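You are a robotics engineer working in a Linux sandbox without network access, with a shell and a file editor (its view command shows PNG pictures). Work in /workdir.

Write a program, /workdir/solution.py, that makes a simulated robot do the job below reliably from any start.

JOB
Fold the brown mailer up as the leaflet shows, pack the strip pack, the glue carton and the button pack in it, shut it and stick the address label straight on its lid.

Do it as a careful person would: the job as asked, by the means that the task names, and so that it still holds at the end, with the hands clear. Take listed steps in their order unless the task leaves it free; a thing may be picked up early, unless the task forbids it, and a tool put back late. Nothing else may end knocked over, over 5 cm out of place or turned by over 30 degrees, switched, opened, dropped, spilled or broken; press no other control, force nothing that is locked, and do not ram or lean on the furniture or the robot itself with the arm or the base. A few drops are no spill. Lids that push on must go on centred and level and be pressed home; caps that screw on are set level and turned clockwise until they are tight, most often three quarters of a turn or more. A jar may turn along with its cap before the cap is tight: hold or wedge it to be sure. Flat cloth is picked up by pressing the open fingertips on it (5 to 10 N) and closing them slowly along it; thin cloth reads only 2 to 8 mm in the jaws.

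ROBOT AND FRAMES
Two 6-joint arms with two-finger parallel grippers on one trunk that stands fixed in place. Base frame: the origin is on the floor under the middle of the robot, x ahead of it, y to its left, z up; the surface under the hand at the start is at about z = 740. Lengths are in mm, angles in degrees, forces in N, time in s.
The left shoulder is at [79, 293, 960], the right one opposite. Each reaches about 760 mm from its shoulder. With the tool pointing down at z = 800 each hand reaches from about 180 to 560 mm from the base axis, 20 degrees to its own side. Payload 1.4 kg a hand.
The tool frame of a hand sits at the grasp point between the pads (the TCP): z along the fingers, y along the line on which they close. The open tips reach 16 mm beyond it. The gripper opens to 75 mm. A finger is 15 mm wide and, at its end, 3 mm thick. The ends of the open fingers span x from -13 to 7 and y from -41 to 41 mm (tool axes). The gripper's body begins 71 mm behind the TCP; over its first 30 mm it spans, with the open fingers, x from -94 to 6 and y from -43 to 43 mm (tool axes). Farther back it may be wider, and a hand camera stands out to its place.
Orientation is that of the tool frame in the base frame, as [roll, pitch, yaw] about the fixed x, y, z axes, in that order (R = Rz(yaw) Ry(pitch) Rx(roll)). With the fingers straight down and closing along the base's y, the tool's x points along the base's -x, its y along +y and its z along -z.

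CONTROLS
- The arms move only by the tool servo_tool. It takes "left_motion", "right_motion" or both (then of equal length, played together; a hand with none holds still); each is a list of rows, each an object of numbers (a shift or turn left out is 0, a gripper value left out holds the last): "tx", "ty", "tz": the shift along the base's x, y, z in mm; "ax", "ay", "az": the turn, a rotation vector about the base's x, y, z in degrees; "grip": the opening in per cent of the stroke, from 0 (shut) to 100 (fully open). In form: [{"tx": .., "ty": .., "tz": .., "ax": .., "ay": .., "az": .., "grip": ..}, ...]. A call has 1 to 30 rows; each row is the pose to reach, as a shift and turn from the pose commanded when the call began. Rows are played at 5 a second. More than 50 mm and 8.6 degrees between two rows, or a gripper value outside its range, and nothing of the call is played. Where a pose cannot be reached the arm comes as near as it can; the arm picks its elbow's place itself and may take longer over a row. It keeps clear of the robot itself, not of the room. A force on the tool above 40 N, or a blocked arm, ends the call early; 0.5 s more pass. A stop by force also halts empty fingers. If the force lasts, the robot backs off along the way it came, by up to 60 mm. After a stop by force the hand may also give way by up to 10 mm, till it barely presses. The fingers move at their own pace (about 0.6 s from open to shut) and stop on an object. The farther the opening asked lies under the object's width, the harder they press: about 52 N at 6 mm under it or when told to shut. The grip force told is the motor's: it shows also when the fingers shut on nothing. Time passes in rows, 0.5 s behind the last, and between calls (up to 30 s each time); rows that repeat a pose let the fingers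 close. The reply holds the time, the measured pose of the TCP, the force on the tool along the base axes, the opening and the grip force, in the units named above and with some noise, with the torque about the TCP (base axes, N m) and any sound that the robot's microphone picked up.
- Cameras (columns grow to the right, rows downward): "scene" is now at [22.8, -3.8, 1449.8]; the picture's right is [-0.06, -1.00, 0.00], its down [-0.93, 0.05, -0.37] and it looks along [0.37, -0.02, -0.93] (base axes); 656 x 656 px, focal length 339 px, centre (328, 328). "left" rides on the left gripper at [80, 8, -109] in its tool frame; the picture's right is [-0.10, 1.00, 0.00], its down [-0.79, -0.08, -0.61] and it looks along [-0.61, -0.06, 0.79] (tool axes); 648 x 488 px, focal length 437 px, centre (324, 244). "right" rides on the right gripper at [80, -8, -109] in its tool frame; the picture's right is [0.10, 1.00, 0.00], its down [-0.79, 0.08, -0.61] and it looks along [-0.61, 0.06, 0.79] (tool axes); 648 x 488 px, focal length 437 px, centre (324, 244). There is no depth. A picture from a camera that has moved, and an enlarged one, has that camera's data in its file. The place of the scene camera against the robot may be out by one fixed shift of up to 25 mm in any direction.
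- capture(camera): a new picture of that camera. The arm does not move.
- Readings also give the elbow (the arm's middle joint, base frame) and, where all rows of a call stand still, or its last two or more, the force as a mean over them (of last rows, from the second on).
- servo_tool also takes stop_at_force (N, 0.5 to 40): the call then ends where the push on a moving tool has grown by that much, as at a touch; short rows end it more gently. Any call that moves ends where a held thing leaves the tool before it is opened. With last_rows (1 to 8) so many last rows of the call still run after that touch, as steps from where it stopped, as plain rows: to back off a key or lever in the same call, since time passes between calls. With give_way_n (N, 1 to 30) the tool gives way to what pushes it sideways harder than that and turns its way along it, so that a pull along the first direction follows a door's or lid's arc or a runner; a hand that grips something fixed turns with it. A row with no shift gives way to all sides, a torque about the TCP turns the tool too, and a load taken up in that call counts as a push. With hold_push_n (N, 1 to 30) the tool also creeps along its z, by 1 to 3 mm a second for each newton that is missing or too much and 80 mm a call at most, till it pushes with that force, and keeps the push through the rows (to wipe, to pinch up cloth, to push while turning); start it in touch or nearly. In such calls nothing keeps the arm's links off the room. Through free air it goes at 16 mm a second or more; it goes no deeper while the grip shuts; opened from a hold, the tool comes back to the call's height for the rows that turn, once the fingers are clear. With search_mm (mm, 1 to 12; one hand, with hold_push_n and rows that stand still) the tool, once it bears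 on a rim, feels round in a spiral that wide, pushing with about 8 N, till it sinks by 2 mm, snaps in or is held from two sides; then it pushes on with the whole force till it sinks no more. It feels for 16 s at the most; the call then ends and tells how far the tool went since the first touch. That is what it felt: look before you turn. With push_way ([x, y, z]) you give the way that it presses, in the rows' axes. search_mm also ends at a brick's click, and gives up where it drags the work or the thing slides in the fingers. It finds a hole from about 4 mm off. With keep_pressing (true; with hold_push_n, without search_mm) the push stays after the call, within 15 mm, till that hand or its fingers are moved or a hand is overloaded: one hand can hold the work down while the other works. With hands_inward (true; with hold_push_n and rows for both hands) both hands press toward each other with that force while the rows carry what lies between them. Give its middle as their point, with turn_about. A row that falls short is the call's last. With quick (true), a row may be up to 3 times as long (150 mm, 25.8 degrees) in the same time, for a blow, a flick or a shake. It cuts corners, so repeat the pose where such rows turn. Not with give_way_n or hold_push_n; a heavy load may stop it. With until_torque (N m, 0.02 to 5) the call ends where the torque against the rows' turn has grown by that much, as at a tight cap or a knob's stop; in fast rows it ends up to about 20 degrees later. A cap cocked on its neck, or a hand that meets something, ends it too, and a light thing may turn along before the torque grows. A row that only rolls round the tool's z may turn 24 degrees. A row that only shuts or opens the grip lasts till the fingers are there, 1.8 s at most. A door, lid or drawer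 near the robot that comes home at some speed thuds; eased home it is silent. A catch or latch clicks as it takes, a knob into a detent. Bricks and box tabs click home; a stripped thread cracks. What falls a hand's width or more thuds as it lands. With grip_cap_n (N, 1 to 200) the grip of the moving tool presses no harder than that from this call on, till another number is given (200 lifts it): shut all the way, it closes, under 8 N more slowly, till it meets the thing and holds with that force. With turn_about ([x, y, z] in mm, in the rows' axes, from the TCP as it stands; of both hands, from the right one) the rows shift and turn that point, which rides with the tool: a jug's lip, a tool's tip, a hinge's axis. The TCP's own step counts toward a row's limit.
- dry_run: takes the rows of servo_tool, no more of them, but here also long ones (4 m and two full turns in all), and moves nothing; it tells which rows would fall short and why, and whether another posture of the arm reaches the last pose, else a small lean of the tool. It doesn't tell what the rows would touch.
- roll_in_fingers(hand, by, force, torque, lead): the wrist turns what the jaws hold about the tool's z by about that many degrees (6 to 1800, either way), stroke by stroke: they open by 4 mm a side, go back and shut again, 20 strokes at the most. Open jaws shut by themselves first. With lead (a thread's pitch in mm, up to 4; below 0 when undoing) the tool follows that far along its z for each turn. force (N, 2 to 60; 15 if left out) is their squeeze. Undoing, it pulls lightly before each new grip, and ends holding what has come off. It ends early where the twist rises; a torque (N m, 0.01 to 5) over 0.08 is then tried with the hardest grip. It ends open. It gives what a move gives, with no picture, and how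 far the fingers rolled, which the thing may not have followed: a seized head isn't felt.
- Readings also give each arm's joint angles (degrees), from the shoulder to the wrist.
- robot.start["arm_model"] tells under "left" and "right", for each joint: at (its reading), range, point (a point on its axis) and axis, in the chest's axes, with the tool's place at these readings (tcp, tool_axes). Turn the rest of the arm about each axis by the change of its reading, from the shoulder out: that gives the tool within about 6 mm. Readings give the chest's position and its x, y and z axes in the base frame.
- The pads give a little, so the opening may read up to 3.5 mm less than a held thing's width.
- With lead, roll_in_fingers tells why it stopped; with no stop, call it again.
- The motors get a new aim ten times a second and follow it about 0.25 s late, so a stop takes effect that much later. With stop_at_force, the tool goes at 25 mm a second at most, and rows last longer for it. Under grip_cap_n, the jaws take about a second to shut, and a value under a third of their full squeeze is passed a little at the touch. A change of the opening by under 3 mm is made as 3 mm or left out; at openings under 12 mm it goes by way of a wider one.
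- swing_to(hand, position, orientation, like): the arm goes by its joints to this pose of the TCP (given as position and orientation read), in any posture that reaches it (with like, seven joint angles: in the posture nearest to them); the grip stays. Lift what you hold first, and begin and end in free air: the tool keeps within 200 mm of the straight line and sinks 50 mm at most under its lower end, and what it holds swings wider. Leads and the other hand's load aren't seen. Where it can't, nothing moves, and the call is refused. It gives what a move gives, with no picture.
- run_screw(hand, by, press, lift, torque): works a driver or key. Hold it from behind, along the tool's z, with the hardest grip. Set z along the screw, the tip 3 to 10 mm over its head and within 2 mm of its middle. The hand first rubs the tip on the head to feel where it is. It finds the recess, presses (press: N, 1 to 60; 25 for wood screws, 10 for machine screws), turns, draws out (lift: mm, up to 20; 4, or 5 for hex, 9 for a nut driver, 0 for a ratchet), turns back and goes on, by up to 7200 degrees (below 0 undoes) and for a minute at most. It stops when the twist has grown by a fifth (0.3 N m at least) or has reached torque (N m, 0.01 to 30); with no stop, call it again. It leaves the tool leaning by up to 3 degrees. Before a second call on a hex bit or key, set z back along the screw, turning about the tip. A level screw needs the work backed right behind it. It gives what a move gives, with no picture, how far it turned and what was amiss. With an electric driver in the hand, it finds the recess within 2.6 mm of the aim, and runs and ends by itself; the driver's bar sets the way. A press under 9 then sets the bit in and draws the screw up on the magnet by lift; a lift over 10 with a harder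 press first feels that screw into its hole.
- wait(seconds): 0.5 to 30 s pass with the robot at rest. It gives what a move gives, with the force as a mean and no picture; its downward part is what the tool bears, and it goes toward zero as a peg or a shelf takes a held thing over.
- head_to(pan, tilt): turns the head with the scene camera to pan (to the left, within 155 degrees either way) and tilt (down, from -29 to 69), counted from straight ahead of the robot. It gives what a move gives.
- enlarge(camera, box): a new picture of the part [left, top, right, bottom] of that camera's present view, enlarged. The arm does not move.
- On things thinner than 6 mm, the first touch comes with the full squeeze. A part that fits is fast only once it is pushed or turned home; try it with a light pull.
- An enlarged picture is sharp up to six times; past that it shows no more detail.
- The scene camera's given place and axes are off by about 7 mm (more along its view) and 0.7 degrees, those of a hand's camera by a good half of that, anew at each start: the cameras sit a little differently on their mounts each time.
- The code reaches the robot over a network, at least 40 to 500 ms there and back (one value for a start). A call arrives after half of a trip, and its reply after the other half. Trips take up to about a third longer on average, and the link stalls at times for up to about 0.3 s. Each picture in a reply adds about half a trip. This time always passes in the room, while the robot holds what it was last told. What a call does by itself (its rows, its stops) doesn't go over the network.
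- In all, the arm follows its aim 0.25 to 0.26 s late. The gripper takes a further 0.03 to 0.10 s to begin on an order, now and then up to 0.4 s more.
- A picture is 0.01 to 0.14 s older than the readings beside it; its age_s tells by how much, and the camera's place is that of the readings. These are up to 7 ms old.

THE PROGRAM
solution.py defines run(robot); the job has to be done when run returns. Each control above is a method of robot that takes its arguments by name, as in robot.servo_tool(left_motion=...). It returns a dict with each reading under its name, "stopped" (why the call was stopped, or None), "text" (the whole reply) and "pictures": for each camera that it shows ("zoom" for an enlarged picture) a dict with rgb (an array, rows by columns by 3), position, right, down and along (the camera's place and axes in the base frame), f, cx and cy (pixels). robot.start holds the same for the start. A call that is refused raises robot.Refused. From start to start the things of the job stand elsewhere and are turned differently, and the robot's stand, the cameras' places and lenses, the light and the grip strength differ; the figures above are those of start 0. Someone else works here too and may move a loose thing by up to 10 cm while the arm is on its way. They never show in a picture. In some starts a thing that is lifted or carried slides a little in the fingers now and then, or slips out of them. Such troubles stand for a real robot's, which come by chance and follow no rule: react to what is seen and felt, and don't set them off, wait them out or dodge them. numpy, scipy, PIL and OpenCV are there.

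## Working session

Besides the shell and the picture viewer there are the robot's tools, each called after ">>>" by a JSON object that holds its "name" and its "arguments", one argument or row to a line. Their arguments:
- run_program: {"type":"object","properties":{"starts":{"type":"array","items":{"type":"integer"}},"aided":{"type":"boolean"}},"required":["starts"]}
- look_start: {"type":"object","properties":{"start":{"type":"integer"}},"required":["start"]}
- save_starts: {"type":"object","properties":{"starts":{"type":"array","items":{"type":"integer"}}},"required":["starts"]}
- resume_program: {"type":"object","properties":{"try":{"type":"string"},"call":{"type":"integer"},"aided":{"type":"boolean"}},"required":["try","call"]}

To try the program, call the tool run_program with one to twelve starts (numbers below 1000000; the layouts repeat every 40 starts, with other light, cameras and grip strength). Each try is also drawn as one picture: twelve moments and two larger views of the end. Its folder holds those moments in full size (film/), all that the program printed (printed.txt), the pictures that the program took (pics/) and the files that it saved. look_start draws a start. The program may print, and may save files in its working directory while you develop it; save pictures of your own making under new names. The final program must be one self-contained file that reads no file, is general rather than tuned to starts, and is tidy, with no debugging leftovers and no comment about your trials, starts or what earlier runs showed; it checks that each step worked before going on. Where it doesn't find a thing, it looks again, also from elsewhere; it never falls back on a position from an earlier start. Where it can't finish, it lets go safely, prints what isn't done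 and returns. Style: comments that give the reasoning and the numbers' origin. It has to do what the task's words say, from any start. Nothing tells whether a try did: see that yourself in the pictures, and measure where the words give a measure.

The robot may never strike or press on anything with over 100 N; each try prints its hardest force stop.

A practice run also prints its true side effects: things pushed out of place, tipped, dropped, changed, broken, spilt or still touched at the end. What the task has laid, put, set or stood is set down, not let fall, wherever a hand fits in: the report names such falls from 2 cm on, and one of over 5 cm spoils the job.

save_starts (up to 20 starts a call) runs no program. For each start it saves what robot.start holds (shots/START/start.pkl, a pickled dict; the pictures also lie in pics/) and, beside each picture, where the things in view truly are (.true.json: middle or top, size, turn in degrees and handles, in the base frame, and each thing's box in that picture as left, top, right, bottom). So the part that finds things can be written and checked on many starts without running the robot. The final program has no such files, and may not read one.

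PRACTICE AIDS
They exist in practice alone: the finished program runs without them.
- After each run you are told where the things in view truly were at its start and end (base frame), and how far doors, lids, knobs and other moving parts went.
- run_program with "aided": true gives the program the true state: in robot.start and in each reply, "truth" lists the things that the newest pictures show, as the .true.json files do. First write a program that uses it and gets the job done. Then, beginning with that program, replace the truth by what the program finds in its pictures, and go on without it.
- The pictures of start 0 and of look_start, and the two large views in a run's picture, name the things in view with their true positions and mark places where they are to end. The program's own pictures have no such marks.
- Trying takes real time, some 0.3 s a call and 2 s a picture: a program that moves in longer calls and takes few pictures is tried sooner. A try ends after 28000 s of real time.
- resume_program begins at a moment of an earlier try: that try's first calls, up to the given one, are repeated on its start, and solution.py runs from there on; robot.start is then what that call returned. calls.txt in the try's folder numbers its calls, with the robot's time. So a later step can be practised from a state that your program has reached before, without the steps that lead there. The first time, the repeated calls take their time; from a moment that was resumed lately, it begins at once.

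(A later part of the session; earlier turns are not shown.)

```bash
cd /workdir; ls; wc -l src/*; cat mk.sh; cat dev/f1.py; cat src/x_dev.py
```

```text
an1.py
an3.py
an4.py
an5.py
an6.py
cal.py
dev
dry.py
dry1.py
ed.py
film.py
fit0.py
fit1.py
fit2.py
geo.py
holdopt.py
lay.py
lk.py
mk.sh
mont.py
off.py
over.py
packs.pkl
pics
pipe.py
plan.py
rect.py
rp.py
runs
scan.py
shots
side.py
smoke.py
smoke2.py
solution.py
src
start0
t1.py
t10.py
t11.py
t12.py
t13.py
t14.py
t15.py
t16.py
t17.py
t18.py
t19.py
t2.py
t20.py
t21.py
t22.py
t23.py
t24.py
t25.py
t3.py
t30.py
t31.py
t32.py
t33.py
t34.py
t4.py
t5.py
t6.py
t7.py
t8.py
t9.py
tb.py
tl.py
tools_list.py
v
world.py
worlds.pkl
   175 src/a_geom.py
   175 src/b_arm.py
   247 src/c_rig.py
   310 src/d_see.py
   221 src/d_track.py
   496 src/e_fold.py
   234 src/f_pack.py
   255 src/h_plan.py
    98 src/k_job.py
   112 src/x_dev.py
  2323 total
cd /workdir; cat src/[a-w]_*.py src/x_dev.py dev/$1.py > solution.py
def trial(robot):
    job=Job(robot); job.start(); job.fold(); job.pack(); job.close(); job.stick_label(); told(job,'address label'); print('ALL DONE')
TRIES=3


# ================= development hooks (not part of the final program)
import pickle, os, re
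JOB=[None]; WALL0=time.time(); WALL=3600
np.set_printoptions(precision=1,suppress=True,linewidth=200)
TN={'front wall':'front','back wall':'back','lid':'lid','tuck flap':'tuck'}
for _s,_n in ((1,'left'),(-1,'right')):
    for _a,_b in (('front ear','front ear'),('back ear','back ear'),('lid wing','wing'),('outer wall','outer'),('wall top','top'),('inner wall','inner')): TN[_n+' '+_a]=(_b,_s)
def short(k): return k if isinstance(k,str) else 'LR'[k[1]<0]+''.join(w[:1 if ' ' in k[0] else 3] for w in k[0].split())
def truth_state(truth):
    d={t['name'].replace('brown mailer','').strip():t for t in truth or []}; ang={TN[k]:t['now'] for k,t in d.items() if k in TN}
    A=[];B=[]
    if '' in d: A.append((0,0)); B.append(d['']['centre'][:2])
    for k,t in d.items():
        if k in TN and PANELS[TN[k]][0]=='floor': A.append(PANELS[TN[k]][1]); B.append(t['pivot'][:2])
    if len(A)<2: return None,ang,d
    A=np.array(A,float)@[1,1j]; B=np.array(B,float)@[1,1j]; r=np.sum((B-B.mean())*np.conj(A-A.mean())); r/=abs(r); c=B.mean()-r*A.mean()
    return flat(c.real,c.imag,np.degrees(np.angle(r))),ang,d
def tell(job,label='',side=None,off=(2,0,16)):
    if type(job.robot).__name__ in('Fake','NoneType'): return
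    M,ang,d=truth_state(job.reading.get('truth')); last=job.__dict__.setdefault('told',{}); s=''
    if side: s=str(job.box[:3,:3].T@(carry(job.actual(side),off)-carry(job.pose(side),off)))
    if job.holder: s+=' F%.0f'%norm(job.reading[job.arms[job.holder[0]].name+'_force'])
    if M is not None:
        p=np.r_[M[:2,3],yaw_of(M),d.get('',{}).get('tilt',0)]
        if np.abs(p-last.get('p',1e3)).max()>1: s+=' box'+str(p); last['p']=p
    for k,a in ang.items():
        if abs(a-last.get(k,0))>1.5: s+=' %s=%.0f'%(short(k),a); last[k]=a
    TELL.append('%.0f %s %s'%(job.reading['t'],label,s))
STATES={}; BIG={}
def keep(job):
    JOB[0]=job
    if 't' in job.reading:
        st={k:v for k,v in job.__dict__.items() if k not in('robot','reading','overview','obstacles') and not callable(v)}
        big=(job.__dict__.get('overview'),dict(job.obstacles)); key=(id(big[0]),*[id(v) for v in big[1].values()]); BIG.setdefault(key,big)
        STATES[job.reading['t']]=(pickle.dumps(st),BIG[key])
def _play(self,*a,_p=Rig.play,**k):
    "play" in self.__dict__ or keep(self)
    try: return _p(self,*a,**k)
    finally:
        "play" in self.__dict__ or keep(self)
Rig.play=_play
def _send(self,goals,_s=Rig.send,**k):
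    od={s:sum(a.ordered) for s,a in self.arms.items()}
    if time.time()-WALL0>WALL and type(self.robot).__name__!='Fake': raise RuntimeError('wall time')
    try: return _s(self,goals,**k)
    finally:
        note_truth(self)
        if 'left_force' in self.reading: self.devi=[(od[s]-a.joints(self.reading)).round().astype(int).tolist() for s,a in self.arms.items()]+[np.round(self.reading[a.name+'_force']).astype(int).tolist() for a in self.arms.values()]
        for l in self.reading.get('text','').split('\n'):
            if re.search('sound|heard|click|thud|left the tool|short by|stopped|Stopped',l): TELL.append('  !! %s %s'%(self.reading['t'],l[:330 if 'short by' in l else 110]))
Rig.send=_send
def back(robot,run,t=None,cls=None):
    import glob
    S=pickle.load(open(glob.glob('/workdir/runs/%s*/states.pkl'%run)[0],'rb')); t=robot.start['t'] if type(robot).__name__!='Fake' else t or max(S)
    k=max(x for x in S if x<t+.6); assert t-k<2.5 or type(robot).__name__=="Fake",(k,t)
    cls=cls or Job; job=cls.__new__(cls); job.__dict__.update(pickle.loads(S[k][0])); job.overview,job.obstacles=S[k][1][0],dict(S[k][1][1]); job.robot=robot; job.reading=robot.start; [setattr(a,'ordered',(a.ordered,0)) for a in job.arms.values() if not isinstance(a.ordered,tuple)]; job.told={}; JOB[0]=job; return job
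import sys as _sys
for _c in [v for v in list(globals().values()) if isinstance(v,type) and v.__module__==__name__]:
    _c.__module__='sol'
_m=type(_sys)('sol'); _m.__dict__.update(globals()); _sys.modules['sol']=_m
def run(robot):
    import traceback
    try: trial(robot)
    except Exception as e:
        print('FAILED',repr(e),[f.lineno for f in traceback.extract_tb(e.__traceback__)][1:])
        if 'stopped' in repr(e): print(JOB[0].reading['stopped'],[l for l in JOB[0].reading['text'].split('\n') if not re.match(r'(left|right)_(pos|ori|ft|el|gr|fin)|chest|head|t:',l)])
    if JOB[0]: keep(JOB[0])
    pickle.dump(STATES,open('states.pkl','wb')); open('tell.txt','w').write('\n'.join(TELL)); print('cpu %.0f mem %d'%(time.process_time(),__import__('resource').getrusage(0).ru_maxrss/1024))
def thing(job,name):
    for t in job.reading.get('truth') or []:
        if t['name']==name: return t
def told(job,name):
    t=thing(job,name); print('   ',name,t and (t['centre'],t['size'],t['yaw'],t.get('tilt'),t.get('foot_top_z')))
def zoom(job,point,half=45):
    if type(job.robot).__name__ in('Fake','NoneType'): return
    p=job.__dict__.get('scene') or job.robot.capture(camera='scene')['pictures']['scene']; job.scene={k:v for k,v in p.items() if k!='rgb'}
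    c=np.array([p['right'],p['down'],p['along']])@(np.array(point)-p['position']); u,v=c[:2]/c[2]*p['f']+[p['cx'],p['cy']]
    job.reading=dict(job.reading,truth=job.robot.enlarge(camera='scene',box=[int(u-half),int(v-half),int(u+half),int(v+half)]).get('truth'))
LOOKS=[]; TELL=[]
def note_truth(job):
    M,ang,d=truth_state(job.reading.get('truth')); T=job.__dict__.setdefault('true',dict(M=None,angles={},when={}))
    T['angles'].update(ang); T['when'].update({k:job.reading['t'] for k in ang})
    if M is None and '' in d:
        N=flat(*d['']['centre'][:2],d['']['yaw']+90)
        if T['M'] is None or rows_needed(T['M'],N,2.5,1.2)>1: M=N
    if M is not None: T['M']=M; T['tilt']=d.get('',{}).get('tilt',0)
def dev_trouble(job): print('   ',job.reading['t'],(job.reading.get('stopped') or '')[:75],job.__dict__.get('devi'),[l[:150] for l in job.reading.get('text','').split('\n') if 'short' in l][:1])
def _print(*a,_p=print,**k):
    TELL.append(' '.join(map(str,a))); str(a[0]).startswith(('   ','==')) or _p(*a,**k)
print=_print
def checked_look(job,*creases,_l=Watcher.look):
    if type(job.robot).__name__ in('Fake','NoneType'): return
    got=[]; rb=job.robot; pics=[]; before=(job.box,dict(job.angles)); seen=job.seen
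    class R:
        def enlarge(s,**k): got.append(rb.enlarge(**k)); return got[-1]
    def picture(**k): pics.append(Eyes.picture(job,**k)); return pics[-1]
    job.robot=R(); job.picture=picture
    try: _l(job,*creases)
    finally:
        job.robot=rb; del job.picture; shot=got[-1]['pictures']['zoom']; p=pics[-1]
        job.reading=dict(job.reading,truth=got[-1].get('truth')); note_truth(job); M,ang=job.true['M'],job.true['angles']; s=''
        if M is not None:
            if not hasattr(job,'offset'): job.offset=job.box@inv(M)
            d=inv(job.offset@M)@job.box
            if rows_needed(np.eye(4),d,4,1.5)>1: s+=' OFF'+str(np.r_[d[:2,3],yaw_of(d)])
            s+=''.join(' %s:%.0f/%.0f'%(short(k),job.angles[k],a) for k,a in ang.items() if abs(a-job.angles[k])>8 and job.reading['t']-job.true['when'][k]<1 and k[0] not in('top','inner'))
        with open('looks.pks','ab') as f: pickle.dump(dict(t=job.reading['t'],creases=creases,before=before,seen=seen,locked=job.locked,box=job.box,angles=dict(job.angles),true=job.true,pose=p.pose,clear=cv2.imencode('.png',(255*p.clear).astype('u1'))[1],
            shot=dict(shot,rgb=cv2.imencode('.jpg',shot['rgb'],[1,97])[1]),card=job.cards[None]),f)
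    print('   %.0f'%job.reading['t'],np.r_[job.box[:2,3],yaw_of(job.box)].round(),' '.join('%s=%.0f'%(short(k),a) for k,a in job.angles.items() if abs(a-seen.get(k,0))>4 or k in creases),s,'mis%s'%np.round(1000*np.array(job.misfit)) if max(job.misfit)>.01 else '')
Watcher.look=checked_look
```

```bash
cd /workdir; cat src/k_job.py src/h_plan.py
```

```text
# ---------------------------------------------------------------- the job

TRIES = 5
Task = namedtuple('Task', 'what done creases ways')


class Job(Planner):

    def withdraw(self):
        """After a mishap: let go, and back away along the fingers and upward."""
        for side, arm in self.arms.items():
            if self.pose(side)[2, 3] < TABLE + 250 and rows_needed(self.pose(side), self.parked(side), 60, 30) > 1:
                try:
                    self.stay(side, gap=None if len(arm.load) else max(self.gap(side), 24), rows=3)
                    self.play(side, arm.solve([raised(backed(self.pose(side), 10 * k), 8 * k) for k in range(1, 7)])[0])
                except Failed as trouble:
                    print('While backing away:', trouble)

    def work(self, *tasks):
        """Do the first of these tasks that the scene camera does not show done, until all are."""
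        tried = []
        while task := next((task for task in tasks if not task.done()), None):
            self.expect(sum(way in task.ways for way in tried) < TRIES, f'{task.what} did not work')
            # The same way would fail in the same manner.
            options = [way for way in task.ways if way not in tried[-1:]] or task.ways
            tried.append(options[0])
            try:
                tried[-1] = self.bring(options); print('==',self.reading['t'],task.what,tried[-1].args[0],self.why)
                tried[-1](self)
            except Failed as trouble:
                print(f'{task.what}: {trouble}'); dev_trouble(self)
                self.withdraw()
            self.park(*SIDES)
            self.look(*task.creases)

    def bend(self, name, least, step, *choices):
        return Task(f'Folding {name}', lambda: self.angles.get(name, 0) > least, [name], ways(step, *choices))

    def start(self):
        """The blank is the measure for the calibration, so it must not have been moved meanwhile."""
        for _ in range(3):
            try:
                fit = self.calibrate(self.survey()); print('   calibrated',self.reading['t'],np.percentile(np.abs(fit),[50,90,100]))
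                measured = self.box
                self.look()
                self.expect(rows_needed(measured, self.box, 7, 2) == 1, 'the mailer was moved')
                break
            except Failed as trouble:
                print('Calibrating:', trouble)
        else:
            raise Failed('the arms could not be calibrated')
        self.picture()
        self.map_obstacles()
        for name in PACKS:
            self.search_pack(name)

    def fold(self):
        fork = [(205, 10, -28)]
        self.work(self.bend('back', 6.5, Folder.crease_back, SIDES, (12, 19), (-5, 10)),
                  self.bend('front', 9, Folder.crease_front, SIDES, fork, (0, 25)),
                  self.bend('back', 33, Folder.raise_lid, SIDES, fork, [(5, 12), (20, 12)]))
        self.work(self.bend('back', 79, Folder.overfold_back, SIDES, [(186, 10, -24), (186, 10, -32)], [(24, 17)]))
        self.work(self.bend('front', 62, Folder.fold_front, SIDES, [(18, 75), (10, 75)], [72]))
        for s, wall in product(SIDES, ('back', 'front')):
            self.work(self.bend((wall + ' ear', s), 65, Folder.fold_ear, [s], [wall]))
        for s in SIDES:
            self.work(Task('Rolling a side wall', lambda: s in self.locked, [('outer', s), ('top', s), ('inner', s)],
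                           ways(Folder.fold_side, [s], [(55, 42)], (8, 20))))

    def pack(self):
        # These tilts and rolls keep the hand clear of the walls and the lid.
        for name, tilt, rolls in zip(PACKS, (-21, -5, 10), ((5, 24), (0, 30), (14, 24))):
            roll = np.clip(self.grasp(name)[3], *rolls)
            self.work(Task(f'Packing the {name}', partial(self.packed, name), [],
                           ways(Packer.put_in, [name], [tilt], [roll, 17])))

    def close(self):
        for s in SIDES:
            self.work(self.bend(('wing', s), 80, Folder.fold_wing, [s], FRONT_GRIPS, [22]))
        self.work(self.bend('tuck', 30, Folder.fold_tuck, SIDES, FRONT_GRIPS, (40, 55)))
        self.work(Task('Shutting the lid', lambda: self.angles['lid'] > 84 and self.angles['tuck'] > 75, ['lid', 'tuck'],
                       ways(Folder.shut, SIDES, (10, 28), [-10], (15, 25))))
        self.angles.update(lid=90, tuck=88)

    def labelled(self):
        """Whether the label is seen on the lid; notes where."""
        lid = carry(self.box, at_height(rectangle(220, 300), LID_TOP))
        seen = self.spot_label(self.picture(around=lid), TABLE + LID_TOP, self.box, 90)
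        if seen is not None:
            self.stuck = inv(self.box) @ seen; print('label',self.stuck[:2,3],yaw_of(self.stuck))
        return seen is not None

    def stick_label(self):
        self.work(Task('Laying the label on', self.labelled, [], ways(Packer.lay_label)))
        self.bring(ways(Packer.press_label, SIDES, (20, 35)))(self)
        self.park(*SIDES)


# ---------------------------------------------------------------- choosing where a step is done

def ways(step, *choices):
    """Every way of calling a step with one value from each of the choices."""
    return [partial(lambda values, rig: step(rig, *values), values) for values in product(*choices)]


class Rehearsal(Packer):
    """Goes through a step without the robot and notes, in the mailer's frame, where the hands go."""

    def __init__(self, rig, step):
        self.robot, self.reading = None, rig.reading
        self.arms = {side: copy(arm) for side, arm in rig.arms.items()}
        self.box, self.angles = np.eye(4), dict(rig.angles)
        self.locked, self.stuck = rig.locked, rig.stuck
        self.hands = {}     # side: (pose, gap, force)
        self.notes = []     # (side, hands, angles)
        step(self)

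    def pose(self, side):
        return self.hands[side][0]

    actual = pose

    def follow(self, side, poses, gap=None, force=(0, 0, 0)):
        gaps, forces = np.broadcast_to(gap, len(poses)), np.broadcast_to(force, (len(poses), 3))
        for pose, width, push in zip(poses, gaps, forces):
            self.hands[side] = (pose, self.hands[side][1] if width is None else width, push)
            # Poses near to one that is noted add nothing, unless a stroke ends there.
            near = (15, 4) if pose is poses[-1] else (30, 10)
            if all(rows_needed(pose, hands[side][0], *near) > 1 or norm(push - hands[side][2]) > 6
                   or hands.get(-side) is not self.hands.get(-side) for s, hands, _ in self.notes if s == side):
                self.notes.append((side, dict(self.hands), dict(self.angles)))

    def travel(self, side, goal, gap):
        self.follow(side, [goal], gap)

    def stay(self, side, gap=None, force=(0, 0, 0), rows=2):
        self.follow(side, [self.pose(side)] * rows, gap, force)

    def park(self, *sides):
        for side in sides:
            self.hands.pop(side, None)

    def skip(self, *_, **__):
        pass

    squeeze = pause = look = expect = pick = take_label = skip

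    def gap(self, side):
        return self.hands[side][1] if side in self.hands else 36


class Planner(Packer):

    def margins(self, note, places):
        """For each place of the mailer, the millimetres to spare at this moment of a rehearsal."""
        side, hands, angles = note
        margins, true, ordered = {}, {}, {}
        for s, (pose, gap, force) in hands.items():
            arm = self.arms[s]
            q, miss = arm.solve(places @ pose)
            wound = q + arm.wind(q, places[:, :3, :3] @ force)
            true[s], ordered[s] = arm.balls(q, gap), arm.balls(wound, gap, as_read=True)
            if s == side:
                beyond = np.minimum(wound - arm.limits[0], arm.limits[1] - wound).min(1)
                margins['joints'] = np.minimum(arm.slack(q, miss), 3 * beyond + 12)
        centres, radii = true[side]
        margins.update({name: gap - 10 for name, gap in self.surroundings(centres, radii).items()})
        wrist = (centres[:, -12:] - places[:, None, :3, 3]) @ places[:, :3, :3]
        margins['wrist'] = from_mailer(wrist, radii[-12:], angles)
        # The robot itself refuses commands that come too near its plate or its other arm.
        margins['commanded plate'] = from_plate(*ordered[side]) - 18
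        if len(hands) == 2:
            margins['arm'] = between(*true.values()) - 10
            margins['commanded arm'] = between(*ordered.values()) - 28
        return margins

    def spare(self, notes, places, least=-10):
        """The least margin of a whole rehearsal at each place; hopeless places drop out early."""
        spare = np.full(len(places), np.inf)
        for k in np.random.default_rng(0).permutation(len(notes)):
            alive = np.flatnonzero(spare > least)
            if len(alive):
                worst = np.min(list(self.margins(notes[k], places[alive]).values()), 0)
                spare[alive] = np.minimum(spare[alive], worst)
        return spare

    def clearance(self, places):
        """Of the mailer in these places from the things round it."""
        angles = self.angles if self.angles.get('back', 0) > 45 else {}
        points = np.vstack([carry(pose, at_height(along_edges(PANELS[name][3], 20)[0], 0))
                            for name, pose in panel_frames(np.eye(4), angles).items()])
        points = points @ places[:, :3, :3].transpose(0, 2, 1) + places[:, None, :3, 3]
        return np.min([np.hypot(on_map(distances, points), np.maximum(points[..., 2] - top, 0)).min(1)
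                       for distances, top in self.obstacles.values()], 0)

    def leeway(self, places, clearance):
        """The mailer drifts in some steps, so it needs room round it; and what is pressed on must
        lie on the table, with a fingertip's room before the flat front wall."""
        front = (-154 if self.angles.get('front', 0) < 9 else -90, 0, 0, 1)
        return np.minimum(clearance - 18, (places @ front)[:, 0] - self.table_edge + 10)

    def within_reach(self):
        """A grid of places round the mailer's, their clearance, and in how many steps over the grid
        the mailer can be slid there without touching anything."""
        x, y = self.box[:2, 3]
        turns = np.arange(-130, 131, 4) - 2
        turns = turns[(np.abs(yaw_of(self.box) + turns) < 36) | (turns * (yaw_of(self.box) + turns) <= 0)]
        xs, ys = (np.arange(-n, n + 1) * step for n, step in ((15, 10), (22, 15)))
        xs, ys = xs[np.abs(x + xs - 385) < 105], ys[np.abs(y + ys) < 270]
        xs, ys = np.union1d(xs, 0), np.union1d(ys, 0)
        places = np.array([[[flat(0, 0, yaw_of(self.box) + a)]] for a in turns]) + np.array(
            [[frame((x + dx, y + dy, 0)) - np.eye(4) for dy in ys] for dx in xs])
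        clear = np.array([self.clearance(layer.reshape(-1, 4, 4)) for layer in places]).reshape(places.shape[:3])
        reached = (turns == 0)[:, None, None] & (xs == 0)[:, None] & (ys == 0)
        free = clear >= min(10, clear[reached][0])
        steps = np.where(reached, 0, np.inf)
        for count in range(1, 60):
            reached = binary_dilation(reached, np.ones((3, 3, 3))) & free
            steps[reached & np.isinf(steps)] = count
        return places, clear, steps

    def choose(self, ways):
        """The way of doing a step and the mailer's place for it: (way, places to pass through)."""
        rehearsals = [Rehearsal(self, way).notes for way in ways]
        here = [self.spare(notes, self.box[None], -np.inf)[0] for notes in rehearsals]
        best = (min(max(here), self.leeway(self.box[None], self.clearance(self.box[None]))[0]) + 8, ways[np.argmax(here)], None); self.why=(int(best[0]-8),)
        if best[0] < 11:
            places, clear, steps = self.within_reach()
            sparse = np.zeros(steps.shape, bool)
            sparse[::2, ::2, ::2] = True
            cells = np.argwhere(sparse & np.isfinite(steps) & (np.abs(places[..., 1, 0]) < sin(34)))
            index = tuple(cells.T)
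            # Short ways are better, and so is the middle, where most steps can be done.
            cost = (0.2 * steps[index] + norm(places[index][:, :2, 3] - (400, 0), axis=1) / 40
                    + 10 * np.abs(places[index][:, 1, 0]))
            for way, notes in zip(ways, rehearsals):
                spare = np.minimum(self.spare(notes, places[index], max(best[0], -10)), self.leeway(places[index], clear[index]))
                score = np.minimum(spare, 18 + spare / 10) - cost + cost.min()
                if score.max() > best[0]:
                    best = (score.max(), way, cells[score.argmax()]); self.why=(int(max(here)),int(spare[score.argmax()]))
        route = []
        cell = best[2]
        while cell is not None and steps[tuple(cell)] > 0:
            route.insert(0, places[tuple(cell)])
            near = np.argwhere(steps == steps[tuple(cell)] - 1)
            near = near[np.abs(near - cell).max(1) == 1]
            cell = near[np.argmax(np.minimum(clear[tuple(near.T)], 30) - norm(near - np.argwhere(steps == 0), axis=1))]
        return best[1], route

    def bring(self, ways):
        """Choose the way of doing a step, and slide the mailer to where that can be done."""
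        way, route = self.choose(ways)
        notes = Rehearsal(self, way).notes
        enough, arrived = self.spare(notes, route[-1][None], -np.inf)[0] - 6 if route else None, 0
        for _ in range(8 if route else 0):
            # Straight legs of 110 mm and 30 degrees at most, as far along the route as is free.
            least = min(10, *self.clearance(np.array([self.box, *route]))) - 3
            for k, goal in enumerate(route[1:]):
                leg = np.array([blend(self.box, goal, share) for share in np.linspace(0, 1, 8)])
                if rows_needed(self.box, goal, 110, 30) > 1 or self.clearance(leg).min() < least:
                    route = route[k:]
                    break
            else:
                route = route[-1:]
            self.shift(route[0]) or self.drag(route[0])
            self.park(*SIDES)
            self.look(); print('   leg',np.r_[route[0][:2,3],yaw_of(route[0])],np.r_[self.box[:2,3],yaw_of(self.box)])
            spare = min(self.spare(notes, self.box[None], -np.inf)[0], self.leeway(self.box[None], self.clearance(self.box[None]))[0] + 6)
            # The nearer the place is, the less is asked of it: short slides hardly move the card.
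            arrived += len(route) == 1
            if spare > min(enough, 14 - 5 * arrived) or len(route) == 1 and rows_needed(self.box, route[0], 7, 2) == 1:
                break
        return way

    def shift(self, goal):
        """Slide the mailer by one of its walls, if one stands and a hand can reach it."""
        free = [s for s in self.locked if self.angles.get(('wing', s), 0) < 20]
        grips = ways(Folder.take_front, SIDES, [*FRONT_GRIPS, (30, 0)]) + ways(Folder.take_wall, free, [(22, -5), (35, -15)])
        if self.angles.get('front', 0) < 55 or self.angles.get('lid', 0) > 30:
            return False
        spare = [self.spare(Rehearsal(self, grip).notes, np.array([self.box, goal]), -np.inf).min() for grip in grips]
        if max(spare) < -3:
            return False
        take = grips[np.argmax(spare)]
        take(self)
        side = take.args[0][0]; print('   shift',take.args[0],int(max(spare)))
        grip, self.box = inv(self.box) @ self.pose(side), goal
        self.line(side, goal @ grip, 12)
        self.settle(side)
        self.leave_wall(side)
        return True

    def drag(self, goal, press=10):
        """Slide the mailer under the fingertips of both hands, on the spots that suit best."""
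        # The card follows the fingers only after some 8 mm, and then by nine tenths of their way.
        far = norm((goal - self.box)[:2, 3]) + 2.2 * abs(yaw_of(inv(self.box) @ goal))
        shares = span(0, 1.1 + 8 / (far + 2), 8 / (far + 2))
        self.angles['tilt'] = 0
        way = [blend(self.box, goal, share) for share in shares]
        shut = self.angles.get('lid', 0) > 84
        level = [(pose, PANELS[name][3]) for name, pose in panel_frames(np.eye(4), self.angles).items()
                 if abs(pose[2, 2]) > cos(6)]

        def on_card(place, point):
            around = carry(inv(place), point) + at_height(rectangle(24, 24), 0)
            return np.min([slab_distance(*panel, CARD, around) for panel in level], 0).max() < 5

        def fingertip(side, point):
            forward = ramp(point[0], (380, 10), (620, 40))
            return mirrored(side, tool(point * (1, side, 1), lean(28 if shut else 5, forward), (-0.3, 1, 0)))

        spots = product((-25, 0, 25), [76], [LID_TOP]) if shut else product((-100, -30, 0, 105, 205), (60, 150, 220), [CARD])
        spots = [np.multiply(spot, (1, s, 1)) for spot in spots for s in SIDES]
        spots = np.array([spot for spot in spots
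                          if on_card(self.box, carry(self.box, spot)) and on_card(goal, carry(way[-1], spot))
                          and min(carry(place, spot)[0] for place in (self.box, goal)) > self.table_edge + 15])
        self.expect(len(spots), 'the mailer has no level part to slide it by')
        worth, balls = {}, {}
        for side, arm in self.arms.items():
            worth[side] = np.full(len(spots), 25.0)
            for place, fingers in ((self.box, self.box), (goal, way[-1])):
                poses = np.array([fingertip(side, point) for point in carry(fingers, spots)])
                notes = [(side, {side: (inv(place) @ pose, 0, np.array([0, 0, -press]))}, self.angles) for pose in poses]
                centres, radii = balls[side, place is goal] = arm.balls(arm.solve(poses)[0], 0)
                # All of the hand but its fingertips must be clear of the mailer as well.
                worth[side] = np.min([worth[side], [self.spare([note], place[None], -np.inf)[0] for note in notes],
                                      from_mailer(carry(inv(place), centres[:, radii > 5]), radii[radii > 5], self.angles) - 3], 0)
        pairs = np.array(list(product(range(len(spots)), repeat=2)))
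        apart = np.min([between(*((balls[side, end][0][picks], balls[side, end][1]) for side, picks in zip(SIDES, pairs.T)))
                        for end in (False, True)], 0)
        # Spots far apart steer the turn best.
        score = (np.min([worth[LEFT][pairs[:, 0]], worth[RIGHT][pairs[:, 1]], apart - 45], 0)
                 + np.minimum(norm(spots[pairs[:, 0]] - spots[pairs[:, 1]], axis=1), 300) / 30)
        self.expect(score.max() > 0, 'the hands cannot reach the mailer to slide it')
        paths = [[fingertip(side, carry(place, spot)) for place in way]
                 for side, spot in zip(SIDES, spots[pairs[score.argmax()]])]; print('   spots',spots[pairs[score.argmax()]].ravel(),int(score.max()))
        for side, path in zip(SIDES, paths):
            self.travel(side, raised(path[0], 45), 0)
            self.line(side, path[0], 8)
            self.stay(side, force=(0, 0, -press))
        # The table's friction is about 0.45. A hand that lags presses harder and would soon jam.
        postures = np.array([self.arms[side].solve(path[1:])[0] for side, path in zip(SIDES, paths)])
        headings, pulls = np.array([unit((path[-1] - path[0])[:3, 3]) for path in paths]), np.full(2, 0.45 * press)
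        for part in chunks(len(way) - 1, 4):
            self.play(SIDES, postures[:, part], force=(pulls[:, None] * headings - (0, 0, press))[:, None])
            for k, (side, heading) in enumerate(zip(SIDES, headings)):
                lag = ((self.pose(side) - self.actual(side)) @ (0, 0, TIP, 1))[:3] @ heading
                pulls[k] = np.clip(pulls[k] + 0.8 * lag / self.arms[side].give(heading), 2, 0.8 * press); tell(self,'pull %.1f lag %.0f'%(pulls[k],lag))
        self.box = goal
        self.play(SIDES, [self.arms[side].solve([raised(path[-1], z) for z in (0, 10, 20, 35)])[0]
                          for side, path in zip(SIDES, paths)])
```

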